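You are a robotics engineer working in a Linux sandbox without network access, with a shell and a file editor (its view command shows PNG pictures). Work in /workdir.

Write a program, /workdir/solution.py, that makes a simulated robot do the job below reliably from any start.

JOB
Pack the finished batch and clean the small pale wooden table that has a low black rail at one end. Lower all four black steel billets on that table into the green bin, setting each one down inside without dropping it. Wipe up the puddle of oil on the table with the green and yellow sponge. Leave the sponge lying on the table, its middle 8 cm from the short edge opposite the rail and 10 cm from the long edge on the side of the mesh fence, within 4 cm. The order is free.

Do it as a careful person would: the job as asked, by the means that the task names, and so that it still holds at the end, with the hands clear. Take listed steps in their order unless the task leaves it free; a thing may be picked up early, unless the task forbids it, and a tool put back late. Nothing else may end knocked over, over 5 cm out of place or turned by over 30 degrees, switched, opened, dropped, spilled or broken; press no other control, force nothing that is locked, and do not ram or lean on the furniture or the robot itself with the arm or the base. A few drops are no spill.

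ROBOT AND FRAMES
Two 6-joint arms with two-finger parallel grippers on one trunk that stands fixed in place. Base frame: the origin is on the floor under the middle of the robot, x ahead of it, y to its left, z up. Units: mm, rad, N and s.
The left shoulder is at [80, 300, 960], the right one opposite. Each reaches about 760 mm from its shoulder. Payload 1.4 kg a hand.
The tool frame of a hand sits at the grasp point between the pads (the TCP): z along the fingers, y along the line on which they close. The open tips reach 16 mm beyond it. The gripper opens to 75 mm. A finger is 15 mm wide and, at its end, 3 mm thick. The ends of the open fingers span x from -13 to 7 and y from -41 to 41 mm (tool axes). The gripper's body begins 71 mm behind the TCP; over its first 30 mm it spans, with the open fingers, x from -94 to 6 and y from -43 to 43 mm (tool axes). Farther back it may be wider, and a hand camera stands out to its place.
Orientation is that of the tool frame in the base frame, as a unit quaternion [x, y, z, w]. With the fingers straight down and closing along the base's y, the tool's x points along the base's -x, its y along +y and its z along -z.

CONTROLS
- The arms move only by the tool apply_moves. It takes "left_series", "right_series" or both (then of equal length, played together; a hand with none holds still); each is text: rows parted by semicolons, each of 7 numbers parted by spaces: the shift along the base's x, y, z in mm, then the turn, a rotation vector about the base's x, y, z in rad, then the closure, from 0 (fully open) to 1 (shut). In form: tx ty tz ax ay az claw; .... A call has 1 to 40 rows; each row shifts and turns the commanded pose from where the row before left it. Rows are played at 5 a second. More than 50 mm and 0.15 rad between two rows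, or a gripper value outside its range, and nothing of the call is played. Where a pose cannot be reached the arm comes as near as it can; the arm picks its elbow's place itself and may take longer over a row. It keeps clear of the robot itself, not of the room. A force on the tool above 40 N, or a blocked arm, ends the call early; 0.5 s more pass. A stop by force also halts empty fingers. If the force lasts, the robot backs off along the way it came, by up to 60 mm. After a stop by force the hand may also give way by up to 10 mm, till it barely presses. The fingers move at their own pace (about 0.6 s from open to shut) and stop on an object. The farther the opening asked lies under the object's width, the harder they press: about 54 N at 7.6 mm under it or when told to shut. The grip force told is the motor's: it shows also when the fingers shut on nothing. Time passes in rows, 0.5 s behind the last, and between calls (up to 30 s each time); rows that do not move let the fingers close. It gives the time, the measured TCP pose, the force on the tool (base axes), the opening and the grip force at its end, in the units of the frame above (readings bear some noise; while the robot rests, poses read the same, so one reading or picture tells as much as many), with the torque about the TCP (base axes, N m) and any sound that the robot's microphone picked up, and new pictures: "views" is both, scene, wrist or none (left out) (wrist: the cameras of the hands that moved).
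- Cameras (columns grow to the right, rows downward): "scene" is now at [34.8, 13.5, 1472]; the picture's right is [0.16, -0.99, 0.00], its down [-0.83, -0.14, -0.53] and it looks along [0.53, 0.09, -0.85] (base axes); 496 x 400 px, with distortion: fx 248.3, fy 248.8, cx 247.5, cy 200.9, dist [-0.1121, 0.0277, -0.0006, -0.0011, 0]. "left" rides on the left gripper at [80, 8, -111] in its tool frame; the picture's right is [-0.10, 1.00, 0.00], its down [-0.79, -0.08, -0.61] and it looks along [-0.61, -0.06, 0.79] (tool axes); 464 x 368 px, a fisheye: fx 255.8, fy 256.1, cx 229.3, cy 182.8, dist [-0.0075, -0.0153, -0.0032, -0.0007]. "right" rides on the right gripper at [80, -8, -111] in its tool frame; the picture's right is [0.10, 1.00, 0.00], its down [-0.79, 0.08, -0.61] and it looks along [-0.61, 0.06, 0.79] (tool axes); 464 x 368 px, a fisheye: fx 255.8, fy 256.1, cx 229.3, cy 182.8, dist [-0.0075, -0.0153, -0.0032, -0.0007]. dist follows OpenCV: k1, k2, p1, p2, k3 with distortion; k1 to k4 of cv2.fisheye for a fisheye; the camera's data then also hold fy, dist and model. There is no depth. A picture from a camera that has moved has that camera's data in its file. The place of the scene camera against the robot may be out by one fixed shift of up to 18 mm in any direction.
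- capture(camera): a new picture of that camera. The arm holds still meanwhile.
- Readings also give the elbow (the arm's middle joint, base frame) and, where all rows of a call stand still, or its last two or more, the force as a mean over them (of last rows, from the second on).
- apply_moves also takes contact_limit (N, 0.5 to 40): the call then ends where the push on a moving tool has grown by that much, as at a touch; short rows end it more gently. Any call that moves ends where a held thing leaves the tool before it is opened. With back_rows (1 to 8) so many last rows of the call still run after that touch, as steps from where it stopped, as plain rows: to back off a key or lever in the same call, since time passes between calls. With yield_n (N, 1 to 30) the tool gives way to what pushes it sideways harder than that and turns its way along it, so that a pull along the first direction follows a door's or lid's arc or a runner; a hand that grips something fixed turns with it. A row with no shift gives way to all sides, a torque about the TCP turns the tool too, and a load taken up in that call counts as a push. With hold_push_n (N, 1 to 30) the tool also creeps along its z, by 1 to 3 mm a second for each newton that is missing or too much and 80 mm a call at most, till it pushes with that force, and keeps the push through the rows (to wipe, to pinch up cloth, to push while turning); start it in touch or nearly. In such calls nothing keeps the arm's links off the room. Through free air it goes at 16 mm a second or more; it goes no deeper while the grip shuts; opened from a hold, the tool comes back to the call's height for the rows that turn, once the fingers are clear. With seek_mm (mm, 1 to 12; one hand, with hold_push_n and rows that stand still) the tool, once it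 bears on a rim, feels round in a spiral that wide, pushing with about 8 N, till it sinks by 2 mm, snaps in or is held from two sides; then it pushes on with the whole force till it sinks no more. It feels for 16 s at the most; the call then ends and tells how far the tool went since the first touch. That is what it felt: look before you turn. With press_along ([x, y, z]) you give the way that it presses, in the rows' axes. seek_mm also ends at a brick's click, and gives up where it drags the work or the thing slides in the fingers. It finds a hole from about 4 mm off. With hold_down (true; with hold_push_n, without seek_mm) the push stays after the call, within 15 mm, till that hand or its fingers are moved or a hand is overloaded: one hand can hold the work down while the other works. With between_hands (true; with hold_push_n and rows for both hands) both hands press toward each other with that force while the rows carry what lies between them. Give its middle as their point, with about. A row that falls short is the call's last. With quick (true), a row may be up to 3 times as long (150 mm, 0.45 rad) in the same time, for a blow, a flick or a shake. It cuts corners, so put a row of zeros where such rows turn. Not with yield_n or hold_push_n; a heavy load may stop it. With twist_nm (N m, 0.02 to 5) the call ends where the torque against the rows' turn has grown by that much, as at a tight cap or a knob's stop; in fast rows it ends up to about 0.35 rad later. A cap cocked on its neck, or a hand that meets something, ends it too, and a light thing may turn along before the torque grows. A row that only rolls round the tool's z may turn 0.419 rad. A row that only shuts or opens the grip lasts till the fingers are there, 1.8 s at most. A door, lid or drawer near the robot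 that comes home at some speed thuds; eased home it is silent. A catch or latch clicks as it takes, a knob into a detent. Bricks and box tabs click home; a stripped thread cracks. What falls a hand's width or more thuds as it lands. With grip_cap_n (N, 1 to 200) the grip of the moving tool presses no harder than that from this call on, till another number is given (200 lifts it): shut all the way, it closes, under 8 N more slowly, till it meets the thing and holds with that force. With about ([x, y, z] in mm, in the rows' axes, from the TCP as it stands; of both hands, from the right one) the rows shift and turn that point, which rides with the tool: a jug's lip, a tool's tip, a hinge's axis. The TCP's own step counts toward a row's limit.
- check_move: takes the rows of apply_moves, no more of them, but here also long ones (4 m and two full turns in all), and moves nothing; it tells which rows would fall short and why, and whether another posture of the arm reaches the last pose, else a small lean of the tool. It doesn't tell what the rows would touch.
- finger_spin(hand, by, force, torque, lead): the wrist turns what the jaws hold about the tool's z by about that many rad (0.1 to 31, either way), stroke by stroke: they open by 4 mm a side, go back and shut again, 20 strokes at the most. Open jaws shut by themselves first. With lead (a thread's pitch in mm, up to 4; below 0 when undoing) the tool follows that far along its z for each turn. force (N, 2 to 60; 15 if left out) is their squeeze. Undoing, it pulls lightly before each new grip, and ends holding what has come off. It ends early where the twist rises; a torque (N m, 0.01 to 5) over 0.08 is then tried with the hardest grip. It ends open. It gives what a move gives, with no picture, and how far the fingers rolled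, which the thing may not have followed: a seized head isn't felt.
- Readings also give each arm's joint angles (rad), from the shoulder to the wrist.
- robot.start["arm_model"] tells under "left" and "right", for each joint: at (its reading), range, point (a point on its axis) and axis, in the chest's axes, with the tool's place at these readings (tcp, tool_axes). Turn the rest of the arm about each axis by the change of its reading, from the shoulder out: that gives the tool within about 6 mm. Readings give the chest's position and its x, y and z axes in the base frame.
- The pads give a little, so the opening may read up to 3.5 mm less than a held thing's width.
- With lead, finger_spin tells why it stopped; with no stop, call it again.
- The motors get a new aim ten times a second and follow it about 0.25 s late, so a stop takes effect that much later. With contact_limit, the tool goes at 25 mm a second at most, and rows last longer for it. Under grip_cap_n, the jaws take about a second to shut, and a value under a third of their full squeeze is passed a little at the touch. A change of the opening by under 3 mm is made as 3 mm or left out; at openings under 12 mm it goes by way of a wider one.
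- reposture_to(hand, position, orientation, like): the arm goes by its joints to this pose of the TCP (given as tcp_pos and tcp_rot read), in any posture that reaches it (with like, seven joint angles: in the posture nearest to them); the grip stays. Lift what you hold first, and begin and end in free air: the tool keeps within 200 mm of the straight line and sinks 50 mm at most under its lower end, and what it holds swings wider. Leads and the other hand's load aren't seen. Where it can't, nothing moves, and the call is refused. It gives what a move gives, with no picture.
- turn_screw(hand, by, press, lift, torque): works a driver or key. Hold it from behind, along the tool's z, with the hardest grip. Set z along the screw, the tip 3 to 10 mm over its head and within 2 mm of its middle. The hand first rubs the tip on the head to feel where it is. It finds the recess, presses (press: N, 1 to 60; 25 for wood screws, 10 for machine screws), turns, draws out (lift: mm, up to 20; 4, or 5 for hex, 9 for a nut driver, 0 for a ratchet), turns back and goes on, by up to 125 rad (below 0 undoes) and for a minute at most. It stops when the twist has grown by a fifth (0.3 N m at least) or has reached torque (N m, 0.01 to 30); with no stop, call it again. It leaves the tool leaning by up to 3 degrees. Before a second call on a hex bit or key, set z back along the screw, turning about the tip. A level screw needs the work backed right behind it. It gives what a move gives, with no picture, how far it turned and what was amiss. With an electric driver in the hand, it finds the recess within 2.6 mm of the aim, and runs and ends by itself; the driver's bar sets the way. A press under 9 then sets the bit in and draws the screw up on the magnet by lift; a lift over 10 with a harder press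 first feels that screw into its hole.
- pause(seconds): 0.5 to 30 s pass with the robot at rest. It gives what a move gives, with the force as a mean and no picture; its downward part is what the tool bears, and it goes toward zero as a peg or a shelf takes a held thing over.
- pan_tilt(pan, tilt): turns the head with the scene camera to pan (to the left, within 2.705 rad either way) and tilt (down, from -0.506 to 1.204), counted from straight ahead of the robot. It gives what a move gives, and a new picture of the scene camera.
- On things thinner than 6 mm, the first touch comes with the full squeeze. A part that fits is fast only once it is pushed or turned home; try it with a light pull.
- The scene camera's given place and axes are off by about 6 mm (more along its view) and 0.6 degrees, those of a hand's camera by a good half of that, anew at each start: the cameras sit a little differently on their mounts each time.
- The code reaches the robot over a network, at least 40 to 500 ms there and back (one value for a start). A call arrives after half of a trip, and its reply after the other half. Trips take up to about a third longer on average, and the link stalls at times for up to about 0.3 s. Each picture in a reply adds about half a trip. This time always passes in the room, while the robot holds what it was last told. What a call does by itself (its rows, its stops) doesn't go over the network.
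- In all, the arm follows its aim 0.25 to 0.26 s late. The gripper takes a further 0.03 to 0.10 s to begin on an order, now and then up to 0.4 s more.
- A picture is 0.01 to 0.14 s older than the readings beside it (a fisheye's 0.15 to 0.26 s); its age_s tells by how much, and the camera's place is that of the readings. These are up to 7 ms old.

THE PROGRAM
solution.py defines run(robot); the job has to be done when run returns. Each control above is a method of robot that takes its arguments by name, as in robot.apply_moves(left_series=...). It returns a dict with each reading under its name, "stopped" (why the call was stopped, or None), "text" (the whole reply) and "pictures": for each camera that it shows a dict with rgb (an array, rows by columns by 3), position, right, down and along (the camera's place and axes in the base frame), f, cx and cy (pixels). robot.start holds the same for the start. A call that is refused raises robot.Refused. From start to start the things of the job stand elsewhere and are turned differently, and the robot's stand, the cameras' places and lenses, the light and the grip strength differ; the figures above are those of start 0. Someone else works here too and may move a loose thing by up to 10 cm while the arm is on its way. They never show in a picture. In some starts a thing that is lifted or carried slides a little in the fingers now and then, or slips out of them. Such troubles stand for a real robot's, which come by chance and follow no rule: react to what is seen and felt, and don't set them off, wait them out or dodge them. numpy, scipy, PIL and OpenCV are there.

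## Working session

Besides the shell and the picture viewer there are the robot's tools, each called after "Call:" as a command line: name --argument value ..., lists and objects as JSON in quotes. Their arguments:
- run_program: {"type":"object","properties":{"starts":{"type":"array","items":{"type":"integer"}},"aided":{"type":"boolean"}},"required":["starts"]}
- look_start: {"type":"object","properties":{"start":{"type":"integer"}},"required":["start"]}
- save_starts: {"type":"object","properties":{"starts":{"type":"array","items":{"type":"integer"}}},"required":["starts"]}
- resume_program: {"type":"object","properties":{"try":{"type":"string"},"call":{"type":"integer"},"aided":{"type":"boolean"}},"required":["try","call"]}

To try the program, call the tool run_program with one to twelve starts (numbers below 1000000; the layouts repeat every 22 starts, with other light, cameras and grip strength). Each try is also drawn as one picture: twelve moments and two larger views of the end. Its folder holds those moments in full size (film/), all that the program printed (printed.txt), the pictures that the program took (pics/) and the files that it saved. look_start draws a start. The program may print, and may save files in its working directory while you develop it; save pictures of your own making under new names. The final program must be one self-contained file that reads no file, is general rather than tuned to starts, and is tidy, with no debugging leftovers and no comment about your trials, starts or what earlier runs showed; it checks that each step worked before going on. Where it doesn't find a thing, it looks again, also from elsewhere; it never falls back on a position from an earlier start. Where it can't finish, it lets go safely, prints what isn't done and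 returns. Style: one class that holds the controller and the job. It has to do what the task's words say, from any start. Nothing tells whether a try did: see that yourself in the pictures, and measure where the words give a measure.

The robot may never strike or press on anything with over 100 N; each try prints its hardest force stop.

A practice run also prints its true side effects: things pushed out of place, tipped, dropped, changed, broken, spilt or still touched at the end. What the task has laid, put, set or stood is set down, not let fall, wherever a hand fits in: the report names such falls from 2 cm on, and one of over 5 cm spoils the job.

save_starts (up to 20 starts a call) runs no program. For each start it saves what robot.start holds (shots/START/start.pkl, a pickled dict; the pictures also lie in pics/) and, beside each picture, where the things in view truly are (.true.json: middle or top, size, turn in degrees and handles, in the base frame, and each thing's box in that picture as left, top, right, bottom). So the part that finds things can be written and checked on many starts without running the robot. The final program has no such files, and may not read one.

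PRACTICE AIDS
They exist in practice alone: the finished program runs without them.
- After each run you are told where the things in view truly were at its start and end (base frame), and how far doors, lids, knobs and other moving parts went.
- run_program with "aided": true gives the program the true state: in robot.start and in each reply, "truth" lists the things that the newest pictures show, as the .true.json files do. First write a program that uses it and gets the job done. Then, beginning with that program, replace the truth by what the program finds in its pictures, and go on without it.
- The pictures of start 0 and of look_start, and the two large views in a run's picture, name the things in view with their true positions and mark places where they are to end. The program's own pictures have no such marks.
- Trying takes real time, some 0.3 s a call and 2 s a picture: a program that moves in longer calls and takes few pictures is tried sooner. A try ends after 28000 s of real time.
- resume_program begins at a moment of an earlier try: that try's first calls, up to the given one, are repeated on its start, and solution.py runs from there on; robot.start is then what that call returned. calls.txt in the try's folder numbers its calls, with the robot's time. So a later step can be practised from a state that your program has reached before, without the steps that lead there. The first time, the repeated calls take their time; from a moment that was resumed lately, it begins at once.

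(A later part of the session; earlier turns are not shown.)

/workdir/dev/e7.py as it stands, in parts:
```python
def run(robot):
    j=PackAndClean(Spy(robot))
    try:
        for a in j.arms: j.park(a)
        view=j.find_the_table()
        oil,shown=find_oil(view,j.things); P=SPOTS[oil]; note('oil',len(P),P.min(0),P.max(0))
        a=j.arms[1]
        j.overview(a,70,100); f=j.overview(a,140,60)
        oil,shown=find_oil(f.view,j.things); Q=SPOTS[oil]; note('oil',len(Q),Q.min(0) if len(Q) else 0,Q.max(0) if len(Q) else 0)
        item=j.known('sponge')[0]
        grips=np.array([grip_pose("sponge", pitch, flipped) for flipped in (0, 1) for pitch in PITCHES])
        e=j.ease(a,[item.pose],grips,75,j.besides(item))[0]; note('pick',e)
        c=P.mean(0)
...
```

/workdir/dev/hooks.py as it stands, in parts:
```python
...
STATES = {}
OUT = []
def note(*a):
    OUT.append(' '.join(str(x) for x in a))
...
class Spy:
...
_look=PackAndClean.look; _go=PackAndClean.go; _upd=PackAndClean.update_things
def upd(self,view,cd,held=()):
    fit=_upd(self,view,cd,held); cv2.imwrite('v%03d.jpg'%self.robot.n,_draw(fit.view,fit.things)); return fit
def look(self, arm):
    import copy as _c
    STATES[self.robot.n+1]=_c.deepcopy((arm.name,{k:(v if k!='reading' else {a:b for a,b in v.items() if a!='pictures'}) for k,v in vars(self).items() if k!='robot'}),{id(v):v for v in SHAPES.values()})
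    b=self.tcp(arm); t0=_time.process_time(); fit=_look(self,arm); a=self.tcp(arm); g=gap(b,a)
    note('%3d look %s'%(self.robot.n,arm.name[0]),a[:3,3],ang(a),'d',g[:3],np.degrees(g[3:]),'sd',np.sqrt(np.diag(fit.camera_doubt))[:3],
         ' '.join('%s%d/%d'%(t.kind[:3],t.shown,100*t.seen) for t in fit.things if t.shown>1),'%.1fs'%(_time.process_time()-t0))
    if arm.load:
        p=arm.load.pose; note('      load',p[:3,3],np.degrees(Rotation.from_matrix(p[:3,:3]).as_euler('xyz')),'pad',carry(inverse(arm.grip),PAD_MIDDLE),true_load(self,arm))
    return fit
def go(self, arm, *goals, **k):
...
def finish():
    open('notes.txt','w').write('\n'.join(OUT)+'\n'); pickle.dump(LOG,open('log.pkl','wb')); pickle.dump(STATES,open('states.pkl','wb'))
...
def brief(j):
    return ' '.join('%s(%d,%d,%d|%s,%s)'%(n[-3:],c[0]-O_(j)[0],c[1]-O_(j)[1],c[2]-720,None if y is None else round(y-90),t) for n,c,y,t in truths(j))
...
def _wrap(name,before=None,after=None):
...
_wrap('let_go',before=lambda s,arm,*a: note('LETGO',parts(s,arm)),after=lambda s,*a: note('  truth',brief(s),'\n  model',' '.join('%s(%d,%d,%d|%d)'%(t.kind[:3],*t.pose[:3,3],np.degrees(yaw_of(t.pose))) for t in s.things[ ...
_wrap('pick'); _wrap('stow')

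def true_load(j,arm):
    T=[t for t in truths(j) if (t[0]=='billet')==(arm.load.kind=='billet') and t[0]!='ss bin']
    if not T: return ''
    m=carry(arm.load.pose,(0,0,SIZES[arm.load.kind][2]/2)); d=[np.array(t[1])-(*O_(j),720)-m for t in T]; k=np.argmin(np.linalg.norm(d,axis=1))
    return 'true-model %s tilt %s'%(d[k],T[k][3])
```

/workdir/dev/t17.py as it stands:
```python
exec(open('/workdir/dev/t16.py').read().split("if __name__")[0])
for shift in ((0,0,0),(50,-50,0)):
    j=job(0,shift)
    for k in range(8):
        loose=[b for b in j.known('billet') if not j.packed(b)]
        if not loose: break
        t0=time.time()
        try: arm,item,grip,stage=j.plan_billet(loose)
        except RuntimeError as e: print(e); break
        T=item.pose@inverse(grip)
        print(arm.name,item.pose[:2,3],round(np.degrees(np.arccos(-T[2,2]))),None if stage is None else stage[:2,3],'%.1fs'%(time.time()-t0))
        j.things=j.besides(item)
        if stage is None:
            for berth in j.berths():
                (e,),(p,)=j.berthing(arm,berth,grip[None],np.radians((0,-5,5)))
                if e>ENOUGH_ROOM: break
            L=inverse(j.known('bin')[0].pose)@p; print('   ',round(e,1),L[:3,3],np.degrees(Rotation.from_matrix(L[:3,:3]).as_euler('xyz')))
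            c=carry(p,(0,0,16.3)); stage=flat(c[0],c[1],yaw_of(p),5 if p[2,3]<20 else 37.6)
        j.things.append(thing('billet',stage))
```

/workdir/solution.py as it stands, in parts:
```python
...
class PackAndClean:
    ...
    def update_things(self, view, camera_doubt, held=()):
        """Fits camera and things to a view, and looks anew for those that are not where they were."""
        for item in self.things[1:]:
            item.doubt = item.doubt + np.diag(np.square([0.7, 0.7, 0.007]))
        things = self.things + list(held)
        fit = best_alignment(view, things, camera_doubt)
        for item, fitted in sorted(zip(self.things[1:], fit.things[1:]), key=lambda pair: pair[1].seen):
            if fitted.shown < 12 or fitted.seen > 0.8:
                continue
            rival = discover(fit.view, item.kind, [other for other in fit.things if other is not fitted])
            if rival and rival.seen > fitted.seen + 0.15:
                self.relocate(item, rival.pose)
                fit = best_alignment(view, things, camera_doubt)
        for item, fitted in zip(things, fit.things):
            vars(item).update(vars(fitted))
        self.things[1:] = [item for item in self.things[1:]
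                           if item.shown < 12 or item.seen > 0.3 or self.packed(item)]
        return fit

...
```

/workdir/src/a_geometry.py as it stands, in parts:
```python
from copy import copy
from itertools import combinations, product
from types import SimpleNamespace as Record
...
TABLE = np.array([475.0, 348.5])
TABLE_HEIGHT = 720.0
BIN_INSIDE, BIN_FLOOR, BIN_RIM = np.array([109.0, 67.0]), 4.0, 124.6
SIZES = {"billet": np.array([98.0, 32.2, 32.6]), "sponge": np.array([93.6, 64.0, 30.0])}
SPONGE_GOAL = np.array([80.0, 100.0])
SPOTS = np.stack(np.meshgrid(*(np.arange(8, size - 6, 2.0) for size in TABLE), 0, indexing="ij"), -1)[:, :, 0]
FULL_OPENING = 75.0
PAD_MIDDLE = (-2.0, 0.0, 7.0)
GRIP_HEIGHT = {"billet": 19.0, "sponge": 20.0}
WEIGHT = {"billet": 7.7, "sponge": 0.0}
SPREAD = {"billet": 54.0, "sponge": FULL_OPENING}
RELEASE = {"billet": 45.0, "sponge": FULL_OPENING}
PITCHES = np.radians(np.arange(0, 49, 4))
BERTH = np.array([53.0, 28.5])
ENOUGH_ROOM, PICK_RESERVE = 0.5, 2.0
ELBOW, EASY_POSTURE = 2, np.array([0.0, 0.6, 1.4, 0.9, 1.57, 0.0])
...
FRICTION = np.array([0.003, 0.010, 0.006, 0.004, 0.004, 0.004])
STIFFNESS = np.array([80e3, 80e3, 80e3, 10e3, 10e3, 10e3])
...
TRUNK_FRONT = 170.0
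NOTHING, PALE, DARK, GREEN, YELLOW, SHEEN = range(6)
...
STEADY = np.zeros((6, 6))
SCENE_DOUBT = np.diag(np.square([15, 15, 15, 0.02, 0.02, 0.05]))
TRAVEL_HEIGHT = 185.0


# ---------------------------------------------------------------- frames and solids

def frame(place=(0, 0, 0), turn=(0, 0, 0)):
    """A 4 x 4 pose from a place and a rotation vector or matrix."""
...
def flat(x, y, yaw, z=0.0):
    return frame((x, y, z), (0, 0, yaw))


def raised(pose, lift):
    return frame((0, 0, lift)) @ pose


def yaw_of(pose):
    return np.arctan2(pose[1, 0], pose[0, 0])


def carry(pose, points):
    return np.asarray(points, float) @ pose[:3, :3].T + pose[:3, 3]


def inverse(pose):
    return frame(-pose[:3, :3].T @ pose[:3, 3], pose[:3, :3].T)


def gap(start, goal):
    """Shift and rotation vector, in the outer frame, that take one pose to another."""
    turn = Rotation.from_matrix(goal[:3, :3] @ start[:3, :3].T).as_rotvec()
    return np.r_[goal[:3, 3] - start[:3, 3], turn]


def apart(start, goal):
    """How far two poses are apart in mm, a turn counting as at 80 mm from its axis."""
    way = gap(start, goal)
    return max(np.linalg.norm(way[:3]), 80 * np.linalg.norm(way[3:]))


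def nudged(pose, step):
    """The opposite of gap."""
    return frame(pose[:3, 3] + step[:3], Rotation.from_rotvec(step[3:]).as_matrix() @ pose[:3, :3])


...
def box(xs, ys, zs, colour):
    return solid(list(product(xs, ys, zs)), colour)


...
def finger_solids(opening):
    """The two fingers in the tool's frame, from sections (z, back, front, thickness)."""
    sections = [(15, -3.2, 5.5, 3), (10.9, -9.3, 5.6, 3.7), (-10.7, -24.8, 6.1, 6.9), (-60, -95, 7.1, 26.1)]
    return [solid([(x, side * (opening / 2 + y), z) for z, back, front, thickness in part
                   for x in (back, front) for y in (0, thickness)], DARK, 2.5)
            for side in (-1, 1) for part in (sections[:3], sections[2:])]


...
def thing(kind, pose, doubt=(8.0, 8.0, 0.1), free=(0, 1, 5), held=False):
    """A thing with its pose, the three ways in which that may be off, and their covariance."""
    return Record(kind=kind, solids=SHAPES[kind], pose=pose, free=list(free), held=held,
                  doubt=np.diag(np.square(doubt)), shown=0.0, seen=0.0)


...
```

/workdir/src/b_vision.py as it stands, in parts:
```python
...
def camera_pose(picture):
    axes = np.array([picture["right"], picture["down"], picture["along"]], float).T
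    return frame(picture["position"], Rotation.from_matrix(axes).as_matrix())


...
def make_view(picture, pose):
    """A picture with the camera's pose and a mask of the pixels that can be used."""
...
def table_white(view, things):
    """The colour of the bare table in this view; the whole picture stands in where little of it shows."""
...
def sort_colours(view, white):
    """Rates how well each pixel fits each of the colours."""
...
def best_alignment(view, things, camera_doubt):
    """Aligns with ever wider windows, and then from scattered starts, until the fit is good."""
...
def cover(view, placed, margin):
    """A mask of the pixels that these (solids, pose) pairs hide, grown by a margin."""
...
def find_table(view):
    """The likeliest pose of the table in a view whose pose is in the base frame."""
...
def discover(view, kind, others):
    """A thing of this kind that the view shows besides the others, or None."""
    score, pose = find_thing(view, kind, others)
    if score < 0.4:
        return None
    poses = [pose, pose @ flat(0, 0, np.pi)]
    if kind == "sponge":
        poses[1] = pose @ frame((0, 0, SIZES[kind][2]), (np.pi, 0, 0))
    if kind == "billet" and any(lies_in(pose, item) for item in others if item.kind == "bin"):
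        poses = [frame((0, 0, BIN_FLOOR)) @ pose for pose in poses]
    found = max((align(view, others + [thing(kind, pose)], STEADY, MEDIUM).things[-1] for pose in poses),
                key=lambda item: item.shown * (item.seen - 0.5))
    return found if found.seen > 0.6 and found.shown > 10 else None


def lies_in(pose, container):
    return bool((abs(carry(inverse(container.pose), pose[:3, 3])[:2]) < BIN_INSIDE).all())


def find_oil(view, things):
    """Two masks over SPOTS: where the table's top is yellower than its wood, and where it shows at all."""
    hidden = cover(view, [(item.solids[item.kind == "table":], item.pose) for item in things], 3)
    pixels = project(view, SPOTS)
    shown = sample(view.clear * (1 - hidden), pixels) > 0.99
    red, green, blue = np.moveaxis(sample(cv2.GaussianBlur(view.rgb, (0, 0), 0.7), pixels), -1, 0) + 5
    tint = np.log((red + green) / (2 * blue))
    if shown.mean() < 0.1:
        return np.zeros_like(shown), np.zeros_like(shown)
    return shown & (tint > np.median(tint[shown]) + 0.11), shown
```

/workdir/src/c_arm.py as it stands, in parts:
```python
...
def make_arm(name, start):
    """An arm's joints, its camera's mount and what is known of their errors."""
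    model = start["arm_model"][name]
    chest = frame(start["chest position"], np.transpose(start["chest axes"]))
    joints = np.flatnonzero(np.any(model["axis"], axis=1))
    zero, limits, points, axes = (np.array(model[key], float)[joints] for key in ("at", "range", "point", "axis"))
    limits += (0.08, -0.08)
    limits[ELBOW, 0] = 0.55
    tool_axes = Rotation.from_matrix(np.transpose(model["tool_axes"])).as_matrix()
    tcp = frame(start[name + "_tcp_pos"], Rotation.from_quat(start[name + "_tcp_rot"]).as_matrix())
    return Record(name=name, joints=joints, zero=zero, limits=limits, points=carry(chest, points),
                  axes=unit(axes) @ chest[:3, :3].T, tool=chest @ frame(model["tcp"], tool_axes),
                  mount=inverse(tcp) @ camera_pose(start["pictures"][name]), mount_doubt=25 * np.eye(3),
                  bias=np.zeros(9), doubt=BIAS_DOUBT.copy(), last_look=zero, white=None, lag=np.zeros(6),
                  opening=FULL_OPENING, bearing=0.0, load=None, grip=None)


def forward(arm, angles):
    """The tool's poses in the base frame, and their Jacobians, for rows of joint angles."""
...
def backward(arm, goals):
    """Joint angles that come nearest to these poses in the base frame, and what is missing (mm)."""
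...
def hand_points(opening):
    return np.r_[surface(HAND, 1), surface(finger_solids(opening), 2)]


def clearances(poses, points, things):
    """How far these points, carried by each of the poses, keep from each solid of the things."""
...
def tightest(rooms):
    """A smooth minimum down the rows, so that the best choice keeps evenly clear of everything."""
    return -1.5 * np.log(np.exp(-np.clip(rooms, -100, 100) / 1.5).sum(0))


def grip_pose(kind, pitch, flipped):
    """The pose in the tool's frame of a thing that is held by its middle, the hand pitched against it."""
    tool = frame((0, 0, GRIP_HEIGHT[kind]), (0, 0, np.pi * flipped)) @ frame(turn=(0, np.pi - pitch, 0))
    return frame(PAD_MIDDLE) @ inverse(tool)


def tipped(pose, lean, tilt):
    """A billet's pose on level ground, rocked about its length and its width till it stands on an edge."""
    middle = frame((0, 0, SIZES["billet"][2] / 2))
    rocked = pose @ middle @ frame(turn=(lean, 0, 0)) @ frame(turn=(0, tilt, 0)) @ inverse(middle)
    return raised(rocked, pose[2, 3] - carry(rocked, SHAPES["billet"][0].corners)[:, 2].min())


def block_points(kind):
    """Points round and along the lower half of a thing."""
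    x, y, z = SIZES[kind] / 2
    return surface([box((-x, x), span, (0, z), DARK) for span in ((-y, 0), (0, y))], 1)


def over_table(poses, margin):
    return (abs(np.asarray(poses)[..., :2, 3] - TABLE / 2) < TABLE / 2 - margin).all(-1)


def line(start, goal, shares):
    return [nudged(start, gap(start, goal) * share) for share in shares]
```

```bash
cd /workdir && mkdir -p dev/bak && cp -r src dev/bak/src_012 && python - <<'EOF'
import re
def sub(path, old, new):
    s=open(path).read(); assert s.count(old)==1,(path,old,s.count(old)); open(path,'w').write(s.replace(old,new))
A='src/a_geometry.py'
sub(A,'from copy import copy\n','from collections import Counter\nfrom copy import copy\n')
sub(A,'''SPREAD = {"billet": 54.0, "sponge": FULL_OPENING}
''','''SPREAD = {"billet": 54.0, "sponge": FULL_OPENING}
SQUEEZE = {"billet": 0.0, "sponge": 38.0}
GRIPPED = {"billet": 32.5, "sponge": 39.0}
''')
sub(A,'''TRAVEL_HEIGHT = 185.0
''','''TRAVEL_HEIGHT = 185.0
COUNTS = {"bin": 1, "sponge": 1, "billet": 4}
WIPING_PUSH, WIPING_ROUNDS = 6.0, 3
PATIENCE = 6
''')
B='src/b_vision.py'
sub(B,'''    if kind == "sponge":
        poses[1] = pose @ frame((0, 0, SIZES[kind][2]), (np.pi, 0, 0))
''','')
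sub(B,'''    return shown & (tint > np.median(tint[shown]) + 0.11), shown
''','''    oily = shown & (tint > np.median(tint[shown]) + 0.11)
    return cv2.morphologyEx(oily.astype(np.uint8), cv2.MORPH_OPEN, np.ones((3, 3), np.uint8)) > 0, shown
''')
C='src/c_arm.py'
sub(C,'''def grip_pose(kind, pitch, flipped):
    """The pose in the tool's frame of a thing that is held by its middle, the hand pitched against it."""
    tool = frame((0, 0, GRIP_HEIGHT[kind]), (0, 0, np.pi * flipped)) @ frame(turn=(0, np.pi - pitch, 0))
    return frame(PAD_MIDDLE) @ inverse(tool)
''','''def grips_on(kind):
    """The poses in the tool's frame in which a thing may be held by its middle: each pitch, from either end."""
    tools = [flat(0, 0, yaw, GRIP_HEIGHT[kind]) @ frame(turn=(0, np.pi - pitch, 0))
             for yaw in (0, np.pi) for pitch in PITCHES]
    return np.array([frame(PAD_MIDDLE) @ inverse(tool) for tool in tools])
''')
s=open(C).read()
s+='''

def round_over(oil, yaw):
    """The sponge's poses at the four corners of a round that wipes across these points, widthwise."""
    own = carry(flat(0, 0, -yaw), oil)[:, :2]
    middle, half = (own.max(0) + own.min(0)) / 2, np.ptp(own, axis=0) / 2
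    reach = max(2, half[0] + 15 - SIZES["sponge"][0] / 2), max(40, half[1] + 20)
    return [flat(0, 0, yaw) @ flat(*(middle + np.multiply(reach, signs)), 0)
            for signs in ((-1, -1), (-1, 1), (1, 1), (1, -1))]
'''
open(C,'w').write(s)
EOF
cat > src/d_job.py <<'EOF'


# ---------------------------------------------------------------- the controller and the job

class PackAndClean:
    """Keeps a model of the table and of both hands in the table's frame, and works from it.

    A step that does not turn out as planned raises a RuntimeError; the hand is then freed,
    the table is looked over anew and the work goes on from what is seen."""

    def __init__(self, robot):
        self.robot = robot
        self.reading = robot.start
        self.arms = [make_arm(name, robot.start) for name in ("left", "right")]
        self.working = list(self.arms)
        self.stand = frame((0, 0, -TABLE_HEIGHT))
        self.head = None
        self.things = []
        self.oil = np.zeros(SPOTS.shape[:2], bool)
        self.oil_found = False

    # ------------------------------------------------------------ moving

    def angles(self, arm):
        return np.array(self.reading[arm.name + "_joint angles"])[arm.joints]

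    def tcp(self, arm):
        """Where the tool truly is, as far as is known."""
        poses, _ = forward(arm, self.angles(arm)[None] + arm.bias[:6])
        return frame(arm.bias[6:]) @ self.stand @ poses[0]

    def postures(self, arm, goals):
        """The joint readings that put the tool truly at these poses, and what is missing (mm)."""
        biased = copy(arm)
        biased.zero = arm.zero - arm.bias[:6]
        return backward(biased, inverse(frame(arm.bias[6:]) @ self.stand) @ np.array(goals))

    def holding(self, arm):
        return self.reading[arm.name + "_opening"] > 12 and self.reading[arm.name + "_grasp_force"] > 2.5

    def play(self, arm, steps):
        """Plays steps (shift and turn in the base frame) to their end, and checks that the load stays."""
        closure = 1 - arm.opening / FULL_OPENING
        rows = [" ".join(f"{value:.4f}" for value in (*step, closure)) for step in steps]
        for first in range(0, len(rows), 40):
            self.reading = self.robot.apply_moves(**{arm.name + "_series": ";".join(rows[first:first + 40])})
            trouble = "out of reach" if "out of reach" in self.reading["text"] else self.reading["stopped"]
            if arm.load and self.holding(arm):
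                arm.load.pose = self.tcp(arm) @ arm.grip
            elif arm.load:
                trouble, arm.load, arm.bearing = f"the {arm.load.kind} slipped out", None, 0.0
            if trouble:
                arm.lag = np.zeros(6)
                raise RuntimeError(f"{arm.name} hand: {trouble}")

    def go(self, arm, *goals, pace=30.0, bearing=None):
        """Moves the tool along straight lines, by at most pace mm a row.

        Each joint is led by its friction and by what it gives under the weight that the hand bears;
        bearing (N, below zero to press down) changes that weight from now on."""
        path = [self.tcp(arm)]
        for goal in goals:
            way = gap(path[-1], goal)
            count = int(1.6 * max(np.linalg.norm(way[:3]) / pace, np.linalg.norm(way[3:]) / 0.12)) + 1
            count = max(count, 5)
            path += line(path[-1], goal, (1 - np.cos(np.pi * np.arange(1, count + 1) / count)) / 2)
        angles = np.r_[[self.angles(arm)], self.postures(arm, path[1:])[0]]
        weights = np.interp(range(len(path)), (0, 4), (arm.bearing, arm.bearing if bearing is None else bearing))
        arm.bearing = weights[-1]
        friction = FRICTION * (1 + abs(arm.bearing) / 20)
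        lags = [arm.lag]
        for change in np.diff(angles, axis=0):
            lags.append(np.clip(lags[-1] + 5 * change, -friction, friction))
        give = forward(arm, angles)[1][:, 2] * weights[:, None] / STIFFNESS
        poses, _ = forward(arm, angles + lags + give)
        steps = []
        for step in map(gap, poses, poses[1:]):
            parts = int(max(np.linalg.norm(step[:3]) / 48, np.linalg.norm(step[3:]) / 0.14)) + 1
            steps += [step / parts] * parts
        self.play(arm, steps + [np.zeros(6)])
        arm.lag = np.clip(lags[-1] + 0.5 * (angles[-1] - self.angles(arm)), -friction, friction)

    def settle(self, arm, goal):
        """Takes out what the soft joints left over."""
        for _ in range(2):
            if apart(self.tcp(arm), goal) > 3:
                self.go(arm, goal, pace=5)

    def lower(self, arm, goal):
        """Goes straight down to a goal, after lining up above it."""
        above = raised(goal, self.tcp(arm)[2, 3] - goal[2, 3])
        if apart(self.tcp(arm), above) > 3:
            self.go(arm, raised(above, -4), pace=5)
        for _ in range(2):
            self.go(arm, goal, pace=10)
            if self.tcp(arm)[2, 3] < goal[2, 3] + 7:
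                return
        raise RuntimeError(f"{arm.name} hand: it met something on its way down")

    def lift(self, arm):
        """Rises clear of the ground with whatever the hand holds, and takes a look."""
        self.go(arm, raised(self.tcp(arm), 45), pace=10, bearing=WEIGHT[arm.load.kind] if arm.load else 0.0)
        self.look(arm)

    def travel(self, arm, goal):
        """Goes across to the goal: low where the way is clear, else above everything on the table."""
        here = self.tcp(arm)
        ends = [raised(pose, max(here[2, 3], goal[2, 3]) - pose[2, 3]) for pose in (here, goal)]
        way = np.array(line(*ends, np.linspace(0, 1, 20)))
        points = hand_points(FULL_OPENING)
        if arm.load:
            points = np.r_[points, carry(arm.grip, block_points(arm.load.kind))]
        unwinding = np.linalg.norm(gap(here, goal)[3:]) > 1.9
        if unwinding or not over_table(way, 0).all() or clearances(way, points, self.things).min() < 8:
            ends = [raised(pose, max(0, TRAVEL_HEIGHT - pose[2, 3])) for pose in ends]
        first, last = ([end] if end[2, 3] > pose[2, 3] + 8 else [] for end, pose in zip(ends, (here, goal)))
        between = [viewpoint(*VIEWPOINT)] if unwinding else []
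        self.go(arm, *first, *between, *last, goal, pace=30 if arm.load else 42)

    def set_opening(self, arm, opening):
        arm.opening = min(opening, FULL_OPENING)
        self.play(arm, np.zeros((4, 6)))
        return self.reading[arm.name + "_opening"]

    def park(self, but=None):
        """Takes the hands out of the way, beside the table."""
        for arm in [arm for arm in self.working if arm is not but]:
            self.travel(arm, self.stand @ frame((340, 320 * arm.side, TABLE_HEIGHT + 220), (0, np.pi, 0)))
            self.working = [other for other in self.working if other is not arm]

    # ------------------------------------------------------------ seeing

    def known(self, kind):
        return [item for item in self.things if item.kind == kind]

    def besides(self, *items):
        return [other for other in self.things if not any(other is item for item in items)]

    def lacking(self, kind):
        held = [arm for arm in self.arms if arm.load and arm.load.kind == kind]
        return COUNTS[kind] - len(self.known(kind) + held)

    def packed(self, item):
        return item.kind == "billet" and any(lies_in(item.pose, container) for container in self.known("bin"))

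    def update_things(self, view, camera_doubt, held=()):
        """Fits camera and things to a view, and looks anew for those that are not where they were."""
        for item in self.things[1:]:
            item.doubt = item.doubt + np.diag(np.square([0.7, 0.7, 0.007]))
        things = self.things + list(held)
        fit = best_alignment(view, things, camera_doubt)
        for item, fitted in sorted(zip(self.things[1:], fit.things[1:]), key=lambda pair: pair[1].seen):
            if fitted.shown < 12 or fitted.seen > 0.8:
                continue
            rival = discover(fit.view, item.kind, [other for other in fit.things if other is not fitted])
            if rival and rival.seen > fitted.seen + 0.15:
                self.relocate(item, rival.pose)
                fit = best_alignment(view, things, camera_doubt)
        if fit.seen < 0.35:
            raise RuntimeError("the picture does not show what was expected")
        for item, fitted in zip(things, fit.things):
            vars(item).update(vars(fitted))
        self.things[1:] = [item for item in self.things[1:]
                           if not in_doubt(item, 0.3) or item.kind == "bin" or self.packed(item)]
        for kind in COUNTS:
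            while self.lacking(kind) and (item := discover(fit.view, kind, self.things)):
                self.things.append(item)
        return fit

    def relocate(self, item, pose):
        riders = [other for other in self.things if item.kind == "bin" and self.packed(other)]
        shift = pose @ inverse(item.pose)
        for moved in riders + [item]:
            vars(moved).update(vars(thing(moved.kind, shift @ moved.pose)))

    def update_oil(self, view):
        if not self.lacking("bin") and not self.lacking("sponge"):
            oily, shown = find_oil(view, self.things)
            self.oil[shown] = oily[shown]
            self.oil_found |= self.oil.any()

    def find_the_table(self):
        """Turns the head till it sees the table with the bin, and finds where the robot stands against it."""
        self.park()
        for pan, tilt in ((0, 1.0), (0, 0.8), (0.5, 0.9), (-0.5, 0.9)):
            self.reading = self.robot.pan_tilt(pan=pan, tilt=tilt)
            picture = self.reading["pictures"]["scene"]
            view = make_view(picture, camera_pose(picture))
            sort_colours(view, table_white(view, []))
            view.pose = inverse(find_table(view)) @ view.pose
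            self.things = [thing("table", np.eye(4), (0, 0, 0))]
            sort_colours(view, table_white(view, self.things))
            for _ in range(2):
                if self.tried(self.update_things, view, SCENE_DOUBT):
                    view = best_alignment(view, self.things, SCENE_DOUBT).view
            if self.known("bin") and self.things[0].seen > 0.6:
                stand = view.pose @ inverse(camera_pose(picture))
                middle = np.r_[TABLE / 2, 0]
                self.stand = frame(middle, (0, 0, yaw_of(stand))) @ frame(-carry(inverse(stand), middle))
                self.head = view.pose
                self.update_oil(view)
                return
        self.things = []
        raise RuntimeError("the table with the green bin was not found")

    def survey(self):
        """Looks over the whole table with the head's camera, the hands out of the way."""
        self.park()
        view = make_view(self.robot.capture(camera="scene")["pictures"]["scene"], self.head)
        sort_colours(view, table_white(view, self.things))
        self.update_oil(self.update_things(view, SCENE_DOUBT).view)

    def look(self, arm):
        """Takes a picture with a hand's camera; corrects the things, the grip and the arm's bias."""
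        picture = self.robot.capture(camera=arm.name)["pictures"][arm.name]
        opening = self.reading[arm.name + "_opening"]
        tcp = self.tcp(arm)
        view = make_view(picture, tcp @ arm.mount)
        margin = 5 + int(2 * np.sqrt(arm.mount_doubt.max()))
        bare = view.clear * (1 - cover(view, [([box((-100, 8), (-70, 70), (-140, -52), DARK)], tcp)], margin))
        view.clear = bare * (1 - cover(view, [(finger_solids(opening), tcp)], margin))
        held = []
        if arm.load and arm.load.kind == "billet":
            held = [thing("billet", tcp @ arm.grip, (1, 1, 0.015), (0, 2, 4), held=True)]
        elif arm.load:
            view.clear *= 1 - cover(view, [(arm.load.solids, tcp @ arm.grip)], 2 * margin)
        if arm.white is None:
            arm.white = table_white(view, self.things)
        sort_colours(view, arm.white)

        angles = self.angles(arm)
        drift = np.r_[0.004 + 0.02 * abs(angles - arm.last_look), 1, 1, 1]
        arm.doubt, arm.last_look = arm.doubt + np.diag(drift ** 2), angles
        jacobian = forward(arm, angles[None] + arm.bias[:6])[1][0]
        shifts, turns = self.stand[:3, :3] @ jacobian.reshape(2, 3, 6)
        shifts = shifts + np.cross(turns.T, view.pose[:3, 3] - tcp[:3, 3]).T
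        effect = np.block([[shifts, np.eye(3)], [turns, np.zeros((3, 3))]])
        expected = effect @ arm.doubt @ effect.T
        fit = self.update_things(view, expected, held)
        if arm.mount_doubt.max() > 0.4 and opening > FULL_OPENING - 2:
            self.calibrate(arm, fit.view, bare)
        gain = arm.doubt @ effect.T @ np.linalg.inv(expected)
        arm.bias = arm.bias + gain @ gap(tcp @ arm.mount, fit.view.pose)
        arm.doubt = arm.doubt - gain @ (expected - fit.camera_doubt) @ gain.T
        if held and in_doubt(held[0], 0.75):
            self.play(arm, np.zeros((1, 6)))
            self.refit_grip(arm, fit.view, held[0])
        if arm.load:
            arm.load.pose = self.tcp(arm) @ arm.grip
        return fit.view

    def refit_grip(self, arm, view, held):
        """Finds where the held billet has slid to in the fingers."""
        loose = thing(held.kind, held.pose, (6, 6, 0.15), held.free, held=True)
        loose = best_alignment(view, self.things + [loose], STEADY).things[-1]
        if loose.seen > max(0.75, held.seen + 0.25) and loose.shown > 0.7 * held.shown:
            arm.grip = arm.mount @ inverse(view.pose) @ loose.pose

    def calibrate(self, arm, view, clear):
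        """Finds the camera's place on the hand from the outlines of the open fingers."""
        view = copy(view)
        view.clear = clear
        fingers = thing("fingers", view.pose @ inverse(arm.mount), free=(0, 1, 2))
        fingers.doubt = arm.mount_doubt
        fingers = best_alignment(view, self.things + [fingers], STEADY).things[-1]
        if fingers.seen > 0.7:
            arm.mount, arm.mount_doubt = inverse(fingers.pose) @ view.pose, fingers.doubt

    def overview(self, arm, x, y):
        """Looks down on the table from this place, or from as near to it as the arm reaches."""
        self.park(but=arm)
        self.working = [arm]
        poses = [viewpoint(at, y) for at in np.linspace(x, VIEWPOINT[0], 8)]
        arm.opening = FULL_OPENING
        self.travel(arm, poses[(self.postures(arm, poses)[1] < 0.5).argmax()])
        view = self.look(arm)
        if not self.oil_found:
            self.update_oil(view)

    def search(self):
        """Looks from several places with both hands, which also shows how each arm is off."""
        for arm in reversed(self.arms):
            self.overview(arm, *VIEWPOINT)
            self.overview(arm, 120, VIEWPOINT[1] + 70 * arm.side)
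            if any(map(self.lacking, COUNTS)) or not self.oil_found:
                self.overview(arm, 220, VIEWPOINT[1] + 90 * arm.side)
EOF
cat > src/e_plan.py <<'EOF'

    # ------------------------------------------------------------ planning

    def ease(self, arm, places, grips, opening, things):
        """The room (mm) that the hand has with a thing at each place in each grip.

        It counts the things around, the robot's trunk and the end of the arm's reach."""
        poses = (np.array(places)[:, None] @ np.linalg.inv(grips)).reshape(-1, 4, 4)
        lifted = poses.copy()
        lifted[:, 2, 3] = TRAVEL_HEIGHT
        angles, missing = self.postures(arm, np.r_[poses, lifted])
        ease = (40 * (angles[:, ELBOW] - 0.58) - 5 * missing).reshape(2, -1).min(0)
        rows = np.flatnonzero(ease > -1)
        if len(rows):
            points = hand_points(opening)
            as_read = forward(arm, angles[rows])[0]
            trunk = (as_read[:, 0, :3] @ points.T).min(1) + as_read[:, 0, 3] - TRUNK_FRONT
            ease[rows] = tightest(np.r_[clearances(poses[rows], points, things), [ease[rows], trunk]])
        return np.minimum(ease, 15).reshape(len(places), len(grips))

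    def picking(self, item, grips):
        """The ease of taking a thing where it lies, for each arm and grip."""
        return np.array([self.ease(arm, [item.pose], grips, SPREAD[item.kind], self.besides(item))[0]
                         for arm in self.arms])

    def berths(self):
        """Groups of places for the next billet in the bin, each with what it would rest on; the best first."""
        container = self.known("bin")[0]
        corners = sorted((container.pose @ flat(*(BERTH * signs), 0, BIN_FLOOR) for signs in product((1, -1), (1, -1))),
                         key=lambda pose: -carry(inverse(self.stand), pose[:3, 3])[0])
        for corner in corners:
            yield [(corner @ flat(x, y, 0), 0.4 * np.hypot(x, y)) for x, y in product((0, -4, 4), (0, -3, 3))], ()
        yield [(container.pose @ flat(x, y, 0, BIN_FLOOR), 0)
               for x, y in product(np.linspace(-54, 54, 7), np.linspace(-32, 32, 5))], ()
        for pair in combinations(filter(self.packed, self.things), 2):
            x, y, z = carry(inverse(pair[0].pose), pair[1].pose[:3, 3])
            if abs(x) < 25 and abs(y) < 65 and abs(z) < 10:
                yield [(pair[0].pose @ flat(x / 2 + shift, y / 2, 0, SIZES["billet"][2]), 0)
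                       for shift in range(-15, 16, 5)], pair

    def berthing(self, arm, berth, grips, tilts=(0,)):
        """For each grip, the ease of the best place in a group of berths, and that place."""
        group, support = berth
        things = self.besides(*support)
        container = self.known("bin")[0]
        options = []
        for (pose, cost), room in zip(group, tightest(clearances([pose for pose, _ in group], block_points("billet"), things))):
            inward = np.sign(pose[:3, 1] @ (pose[:3, 3] - container.pose[:3, 3]))
            leans = np.radians((0,) if support else (0, 8, 12, 16)) * inward
            options += [(tipped(pose, lean, tilt) @ flat(0, 0, turn), room, cost + 15 * abs(tilt))
                        for lean, tilt, turn in product(leans, tilts, (0, np.pi)) if room > 1]
        if not options:
            return np.full(len(grips), -np.inf), [None] * len(grips)
        places, rooms, costs = map(np.array, zip(*options))
        ease = self.ease(arm, places, grips, RELEASE["billet"], things)
        ease = tightest(np.array(np.broadcast_arrays(ease, rooms[:, None]))) - costs[:, None]
        return ease.max(0), places[ease.argmax(0)]

    def free_places(self, item, wish):
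        """The clear and dry places for a thing on the table that come nearest to a wish, and their costs."""
        xs, ys = (np.arange(at % 35, size, 35) for at, size in zip(wish[:2, 3], TABLE))
        places = np.array([flat(x, y, yaw_of(wish) + turn)
                           for x, y, turn in product(xs, ys, np.radians(np.arange(0, 360, 45)))])
        wet = np.linalg.norm(places[:, None, :3, 3] - SPOTS[self.oil][::5], axis=2).min(1, initial=np.inf) < 65
        places = places[over_table(places, 50) & ~wet]
        places = places[clearances(places, block_points(item.kind), self.besides(item)).min(0) > 10]
        costs = 0.02 * np.linalg.norm(places[:, :2, 3] - wish[:2, 3], axis=1) + abs(places[:, :3, 0] @ wish[:3, 1])
        best = np.argsort(costs)[:120]
        return places[best], costs[best]

    def laying(self, arm, item, wish, grips):
        """For each grip, the merit of the best free place near a wish, and that place."""
        places, costs = self.free_places(item, wish)
        ease = self.ease(arm, places, grips, RELEASE[item.kind], self.besides(item))
        merit = np.where(ease > ENOUGH_ROOM, 10 + np.minimum(ease, 5) - costs[:, None], -np.inf)
        return merit.max(0), places[merit.argmax(0)]

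    def wiping(self, arm, grips):
        """For each grip, the ease of the best round over the largest patch of oil, and that round."""
        _, labels = cv2.connectedComponents(self.oil.astype(np.uint8))
        patch = SPOTS[labels == np.bincount(labels[self.oil]).argmax()]
        rounds = np.array([round_over(patch, yaw) for yaw in np.radians(np.arange(0, 360, 10))])
        places, things = rounds.reshape(-1, 4, 4), self.besides(*self.known("sponge"))
        room = clearances(places, block_points("sponge"), things).min(0) - 100 * ~over_table(places, 5)
        ease = np.minimum(self.ease(arm, places, grips, GRIPPED["sponge"], things), room[:, None])
        ease = ease.reshape(len(rounds), 4, len(grips)).min(1)
        return ease.max(0), rounds[ease.argmax(0)]

    def plan_billet(self, billets):
        """Arm, billet and grip for the next move, and a place on the table to grip it anew if need be."""
        grips = grips_on("billet")
        picking = np.array([self.picking(item, grips) for item in billets])
        for berth in self.berths():
            placing = np.array([np.tile(self.berthing(arm, berth, grips[:len(PITCHES)])[0], 2) for arm in self.arms])
            if placing.max() < ENOUGH_ROOM:
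                continue
            direct = np.minimum(picking - PICK_RESERVE, placing) + 0.01 * picking
            number, hand, grip = np.unravel_index(direct.argmax(), direct.shape)
            if direct.max() > max(ENOUGH_ROOM, placing.max() - 1):
                return self.arms[hand], billets[number], grips[grip], None
            for number in np.argsort(-direct.max((1, 2))):
                item = billets[number]
                places, costs = self.free_places(item, flat(*item.pose[:2, 3], yaw_of(self.known("bin")[0].pose)))
                there = np.stack([self.ease(arm, places, grips, SPREAD["billet"], self.besides(item))
                                  for arm in self.arms], 1)
                first = np.minimum(there, picking[number])
                then = np.minimum(there - PICK_RESERVE, placing) + 0.01 * there
                staged = np.minimum(first.max((1, 2)) - PICK_RESERVE, then.max((1, 2)))
                best = (staged + 0.2 * there[:, placing > placing.max() - 0.5].max(1) - costs).argmax()
                if staged[best] > max(ENOUGH_ROOM, direct.max() + 0.5):
                    liking = np.minimum(first[best], 7) + 0.01 * first[best] + (then[best].max(1) == then[best].max())[:, None]
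                    hand, grip = np.unravel_index(liking.argmax(), liking.shape)
                    return self.arms[hand], item, grips[grip], places[best]
            if direct.max() > ENOUGH_ROOM:
                number, hand, grip = np.unravel_index(direct.argmax(), direct.shape)
                return self.arms[hand], billets[number], grips[grip], None
        raise RuntimeError("no billet can be brought to a free place in the bin")
EOF
cat > src/f_work.py <<'EOF'

    # ------------------------------------------------------------ handling things

    def pick(self, arm, item, grip):
        """Takes a thing in this grip and lifts it clear of the table."""
        planned = item.pose
        if not any(arm is other for other in self.working):
            self.overview(arm, *VIEWPOINT)
        arm.opening = SPREAD[item.kind]
        for height in (100, 35, 0):
            goal = raised(item.pose @ inverse(grip), height)
            (self.travel if height == 100 else self.lower)(arm, goal)
            self.look(arm)
            if in_doubt(item, 0.3) or apart(item.pose, planned) > 12:
                raise RuntimeError(f"the {item.kind} is no longer where it was")
        self.settle(arm, item.pose @ inverse(grip))
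        if abs(self.set_opening(arm, SQUEEZE[item.kind]) - GRIPPED[item.kind]) > 4 or not self.holding(arm):
            raise RuntimeError(f"the {item.kind} was not gripped")
        self.things = self.besides(item)
        lying = gap(grip, inverse(self.tcp(arm)) @ item.pose)
        arm.load, arm.grip = item, nudged(grip, lying * (1, 0, 1, 0, 1, 0))
        self.lift(arm)

    def set_down(self, arm, ground, place, heights):
        """Lowers what the hand holds to a place in the frame of a thing, and lets go once it rests there."""
        def goal(height):
            return raised(ground.pose @ place @ inverse(arm.grip), height)

        planned, grip = ground.pose, arm.grip
        self.travel(arm, goal(heights[0]))
        for height in heights[1:]:
            self.look(arm)
            if in_doubt(ground, 0.4) or apart(ground.pose, planned) > 12:
                raise RuntimeError(f"the {ground.kind} is no longer where it was")
            if apart(arm.grip, grip) > 4:
                raise RuntimeError(f"the {arm.load.kind} has slid in the fingers")
            self.lower(arm, goal(height))
        self.go(arm, goal(-3), pace=5)
        self.go(arm, self.tcp(arm), bearing=-1.0)
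        if abs(gap(goal(0), self.tcp(arm))[2]) > 8:
            raise RuntimeError(f"the {arm.load.kind} does not rest where it should")
        self.let_go(arm, carry(ground.pose @ place, arm.load.solids[0].corners)[:, 2].min())

    def let_go(self, arm, height):
        item, arm.load = arm.load, None
        self.things.append(thing(item.kind, flat(*item.pose[:2, 3], yaw_of(item.pose), height), (2, 3, 0.03)))
        self.set_opening(arm, RELEASE[item.kind])
        self.lift(arm)

    def stow(self, arm):
        """Sets the held billet down in the bin."""
        container = self.known("bin")[0]
        for berth in self.berths():
            (ease,), (place,) = self.berthing(arm, berth, arm.grip[None], np.radians((0, -5, 5)))
            if ease > ENOUGH_ROOM:
                self.set_down(arm, container, inverse(container.pose) @ place, (150, 80, 40, 8))
                return
        raise RuntimeError("the billet fits nowhere in this grip")

    def lay_down(self, arm, wish=None):
        """Sets what the hand holds down on the table, where it is wished or else close by."""
        wish = flat(*arm.load.pose[:2, 3], 0) if wish is None else wish
        (merit,), (place,) = self.laying(arm, arm.load, wish, arm.grip[None])
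        if merit < 0:
            raise RuntimeError(f"there is no free place for the {arm.load.kind}")
        self.set_down(arm, self.things[0], place, (45, 8))

    def let_down(self, arm):
        """Lowers what the hand holds onto whatever is beneath it, and lets go."""
        if not over_table(arm.load.pose, 35):
            self.travel(arm, viewpoint(*VIEWPOINT))
        height = np.inf
        while 10 < self.tcp(arm)[2, 3] < height - 4:
            height = self.tcp(arm)[2, 3]
            self.go(arm, raised(self.tcp(arm), -14), pace=5)
        self.let_go(arm, max(0, arm.load.pose[2, 3]))

    def rub(self, arm):
        """Presses the held sponge on the table and takes it round and round across the oil."""
        (ease,), (corners,) = self.wiping(arm, arm.grip[None])
        if ease < ENOUGH_ROOM:
            raise RuntimeError("the oil cannot be reached in this grip")
        corners = list(corners @ inverse(arm.grip))
        self.travel(arm, raised(corners[0], 45))
        self.look(arm)
        self.lower(arm, raised(corners[0], 5))
        self.go(arm, *corners * WIPING_ROUNDS, raised(corners[-1], 70), pace=12, bearing=-WIPING_PUSH)
        arm.bearing = 0.0
        self.look(arm)

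    # ------------------------------------------------------------ the job

    def loose_billets(self):
        return [item for item in self.known("billet") if not self.packed(item)]

    def sponge_in_place(self):
        return any(np.linalg.norm(item.pose[:2, 3] - SPONGE_GOAL) < 15 for item in self.known("sponge"))

    def pack_billet(self):
        arm, item, grip, stage = self.plan_billet(self.loose_billets())
        self.pick(arm, item, grip)
        if stage is None:
            self.stow(arm)
        else:
            self.set_down(arm, self.things[0], stage, (45, 8))

    def use_sponge(self):
        """Takes the sponge, wipes if there is oil and the grip allows it, and lays the sponge in its place."""
        sponge, grips = self.known("sponge")[0], grips_on("sponge")
        wish = flat(*SPONGE_GOAL, yaw_of(sponge.pose))
        ease = np.minimum(self.picking(sponge, grips),
                          [self.laying(arm, sponge, wish, grips)[0] for arm in self.arms])
        wiping = np.minimum(ease, [self.wiping(arm, grips)[0] for arm in self.arms] if self.oil.any() else 0)
        wipes = wiping.max() > ENOUGH_ROOM
        if wipes:
            ease = wiping
        elif self.oil.any():
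            wish = flat(*SPONGE_GOAL, 0)
        if ease.max() < ENOUGH_ROOM:
            raise RuntimeError("the sponge cannot be gripped where it lies")
        hand, grip = np.unravel_index(ease.argmax(), ease.shape)
        arm = self.arms[hand]
        self.pick(arm, sponge, grips[grip])
        if wipes:
            self.rub(arm)
        self.lay_down(arm, wish)
        self.survey()

    def chores(self):
        """The steps that are called for, the most urgent first, each with what is amiss."""
        if not self.things:
            return {self.find_the_table: "the table was not found, so nothing was packed or wiped"}
        unseen = [kind for kind in COUNTS if self.lacking(kind)] + ["oil"] * (not self.oil_found)
        amiss = {}
        if unseen or any(arm.white is None for arm in self.arms):
            amiss[self.search] = "not found: " + ", ".join(unseen or ["the hands' places"])
        if self.loose_billets():
            amiss[self.pack_billet] = f"{len(self.loose_billets())} of the billets still lie outside the bin"
        if self.known("sponge") and (self.oil.any() or not self.sponge_in_place()):
            faults = ["oil is left on the table"] * bool(self.oil.any())
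            faults += ["the sponge is not in its place"] * (not self.sponge_in_place())
            amiss[self.use_sponge] = " and ".join(faults)
        if self.working:
            amiss[self.survey] = "the hands are not clear of the table"
        return amiss

    def tried(self, step, *arguments):
        """Whether a step went through."""
        try:
            step(*arguments)
        except (RuntimeError, self.robot.Refused) as setback:
            print(f"Setback: {setback}.")
            return False
        return True

    def recover(self):
        """Frees the hand in the best way that works, and looks at how things stand."""
        for arm in self.working:
            stows = [self.stow] * 2 if arm.load and arm.load.kind == "billet" else []
            for way in stows + [self.lay_down] * 2 + [self.let_down] * 2:
                if arm.load and self.tcp(arm)[2, 3] < TRAVEL_HEIGHT - 45:
                    self.tried(self.lift, arm)
                if arm.load:
                    self.tried(way, arm)
            if not arm.load:
                arm.bearing = 0.0
                self.tried(self.set_opening, arm, self.reading[arm.name + "_opening"] + 12)
        if self.things:
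            self.tried(self.survey)

    def work(self):
        """Does what is called for till nothing is left, or till a step has been tried often enough in vain."""
        attempts = Counter()
        while True:
            progress = sum(map(self.packed, self.things))
            step = next((step for step in self.chores() if attempts[step, progress] < PATIENCE), None)
            if step is None:
                break
            attempts[step, progress] += 1
            if not self.tried(step):
                self.recover()
        self.tried(self.park)
        for fault in self.chores().values():
            print(f"Not done: {fault}.")
EOF
cat > dev/main.py <<'EOF'


def run(robot):
    PackAndClean(robot).work()
EOF
python - <<'EOF'
def sub(path, old, new):
    s=open(path).read(); assert s.count(old)==1,(path,old,s.count(old)); open(path,'w').write(s.replace(old,new))
sub('/workdir/src/a_geometry.py','TRAVEL_HEIGHT = 185.0\n','TRAVEL_HEIGHT = 185.0\nVIEWPOINT = (70.0, 174.0)\n')
sub('/workdir/src/b_vision.py','def lies_in(','''def in_doubt(item, share):
    """Whether the last picture should have shown a thing, and showed less than this share of its outline."""
    return item.shown > 12 and item.seen < share


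def lies_in(''')
sub('/workdir/src/c_arm.py','def over_table(','''def viewpoint(x, y):
    return frame((x, y, TRAVEL_HEIGHT + 20), (0, np.pi - 0.1, 0))


def over_table(''')
sub('/workdir/src/c_arm.py','Record(name=name, joints','Record(name=name, side=1 if name == "left" else -1, joints')
sub('/workdir/src/d_job.py','''            if fitted.shown < 12 or fitted.seen > 0.8:
''','''            if not in_doubt(fitted, 0.8):
''')
H='/workdir/dev/hooks.py'
sub(H,"fit=_upd(self,view,cd,held); cv2","fit=_upd(self,view,cd,held); LAST[:]=[fit]; cv2")
sub(H,"OUT = []","OUT = []\nLAST = []")
sub(H,"fit=_look(self,arm); a=","vw=_look(self,arm); fit=LAST[0]; a=")
sub(H,"true_load(self,arm))\n    return fit","true_load(self,arm))\n    return vw")
sub(H,"_wrap('pick'); _wrap('stow')","""def model(s): return ' '.join('%s(%d,%d,%d|%d)'%(t.kind[:3],*t.pose[:3,3],np.degrees(yaw_of(t.pose))) for t in s.things[1:])
for _n in ('pick','stow','lay_down','let_down','rub','search','use_sponge','pack_billet','recover','find_the_table'): _wrap(_n,before=lambda s,*a,_n=_n: note('>>',_n))
_wrap('survey',after=lambda s,*a: note('SURVEY',s.robot.n,'oil',s.oil.sum(),' '.join('%s%d/%d'%(t.kind[:3],t.shown,100*t.seen) for t in s.things),'\\n  truth',brief(s),'\\n  model',model(s)))""")
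sub(H,"if (t[0]=='billet')==","if (t[0]=='billet')==")
open('/workdir/dev/e8.py','w').write('''def run(robot):
    j=PackAndClean(Spy(robot))
    try: j.work()
    finally: finish()
''')
EOF
sed -i 's/grip_pose(.billet.,p,0) for p in PITCHES\]/g for g in grips_on("billet")[:13]]/' dev/t16.py
dev/build.sh dev/hooks.py dev/e8.py && python dev/t17.py
```

```text
left [ 77.  144.6] 12 [ 77.  144.6] 3.1s
left [ 77.  144.6] 32 None 0.8s
    4.3 [53.  31.9  5.8] [12.  0.  0.]
right [75.  68.6] 0 [110.   68.6] 2.4s
left [110.   68.6] 28 None 0.6s
    4.1 [ 53.  -31.9   5.8] [-12.   0.   0.]
left [ 72.  221.6] 12 None 0.6s
    5.4 [-53.   31.9   5.8] [12.  0.  0.]
left [ 62.  328.6] 8 None 0.6s
    5.4 [-53.  -31.9   5.8] [-12.   0.   0.]
left [ 77.  144.6] 24 None 1.5s
    1.1 [-53.   30.8   5. ] [8. 0. 0.]
left [ 72.  221.6] 20 None 1.4s
    3.1 [-53.  -31.9   5.8] [-12.   0.   0.]
left [ 62.  328.6] 40 None 1.2s
    1.6 [ 54.  -20.5   6.6] [-16.   0.   0.]
left [75.  68.6] 48 [ 75.  138.6] 2.7s
left [ 75.  138.6] 28 None 0.6s
    7.0 [-48.   0.  37.] [0. 0. 0.]
```

```bash
cd /workdir && sed -i "s/None if stage is None else stage\[:2,3\],/round(np.degrees(yaw_of(T@frame(turn=(0,np.pi,0))))),None if stage is None else (stage[:2,3],round(np.degrees(yaw_of(stage)))),/" dev/t17.py && python dev/t17.py
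```

```text
left [ 77.  144.6] 12 0 (array([ 77. , 144.6]), 45) 2.6s
left [ 77.  144.6] 32 45 None 0.9s
    4.3 [53.  31.9  5.8] [12.  0.  0.]
right [75.  68.6] 0 0 (array([110. ,  68.6]), 0) 3.4s
left [110.   68.6] 28 0 None 0.6s
    4.1 [ 53.  -31.9   5.8] [-12.   0.   0.]
left [ 72.  221.6] 12 0 None 0.7s
    5.4 [-53.   31.9   5.8] [12.  0.  0.]
left [ 62.  328.6] 8 0 None 0.6s
    5.4 [-53.  -31.9   5.8] [-12.   0.   0.]
left [ 77.  144.6] 24 0 None 1.5s
    1.1 [-53.   30.8   5. ] [8. 0. 0.]
left [ 72.  221.6] 20 0 None 1.5s
    3.1 [-53.  -31.9   5.8] [-12.   0.   0.]
left [ 62.  328.6] 40 0 None 1.2s
    1.6 [ 54.  -20.5   6.6] [-16.   0.   0.]
left [75.  68.6] 48 0 (array([ 75. , 138.6]), 0) 3.0s
left [ 75.  138.6] 28 0 None 1.1s
    7.0 [-48.   0.  37.] [0. 0. 0.]
```

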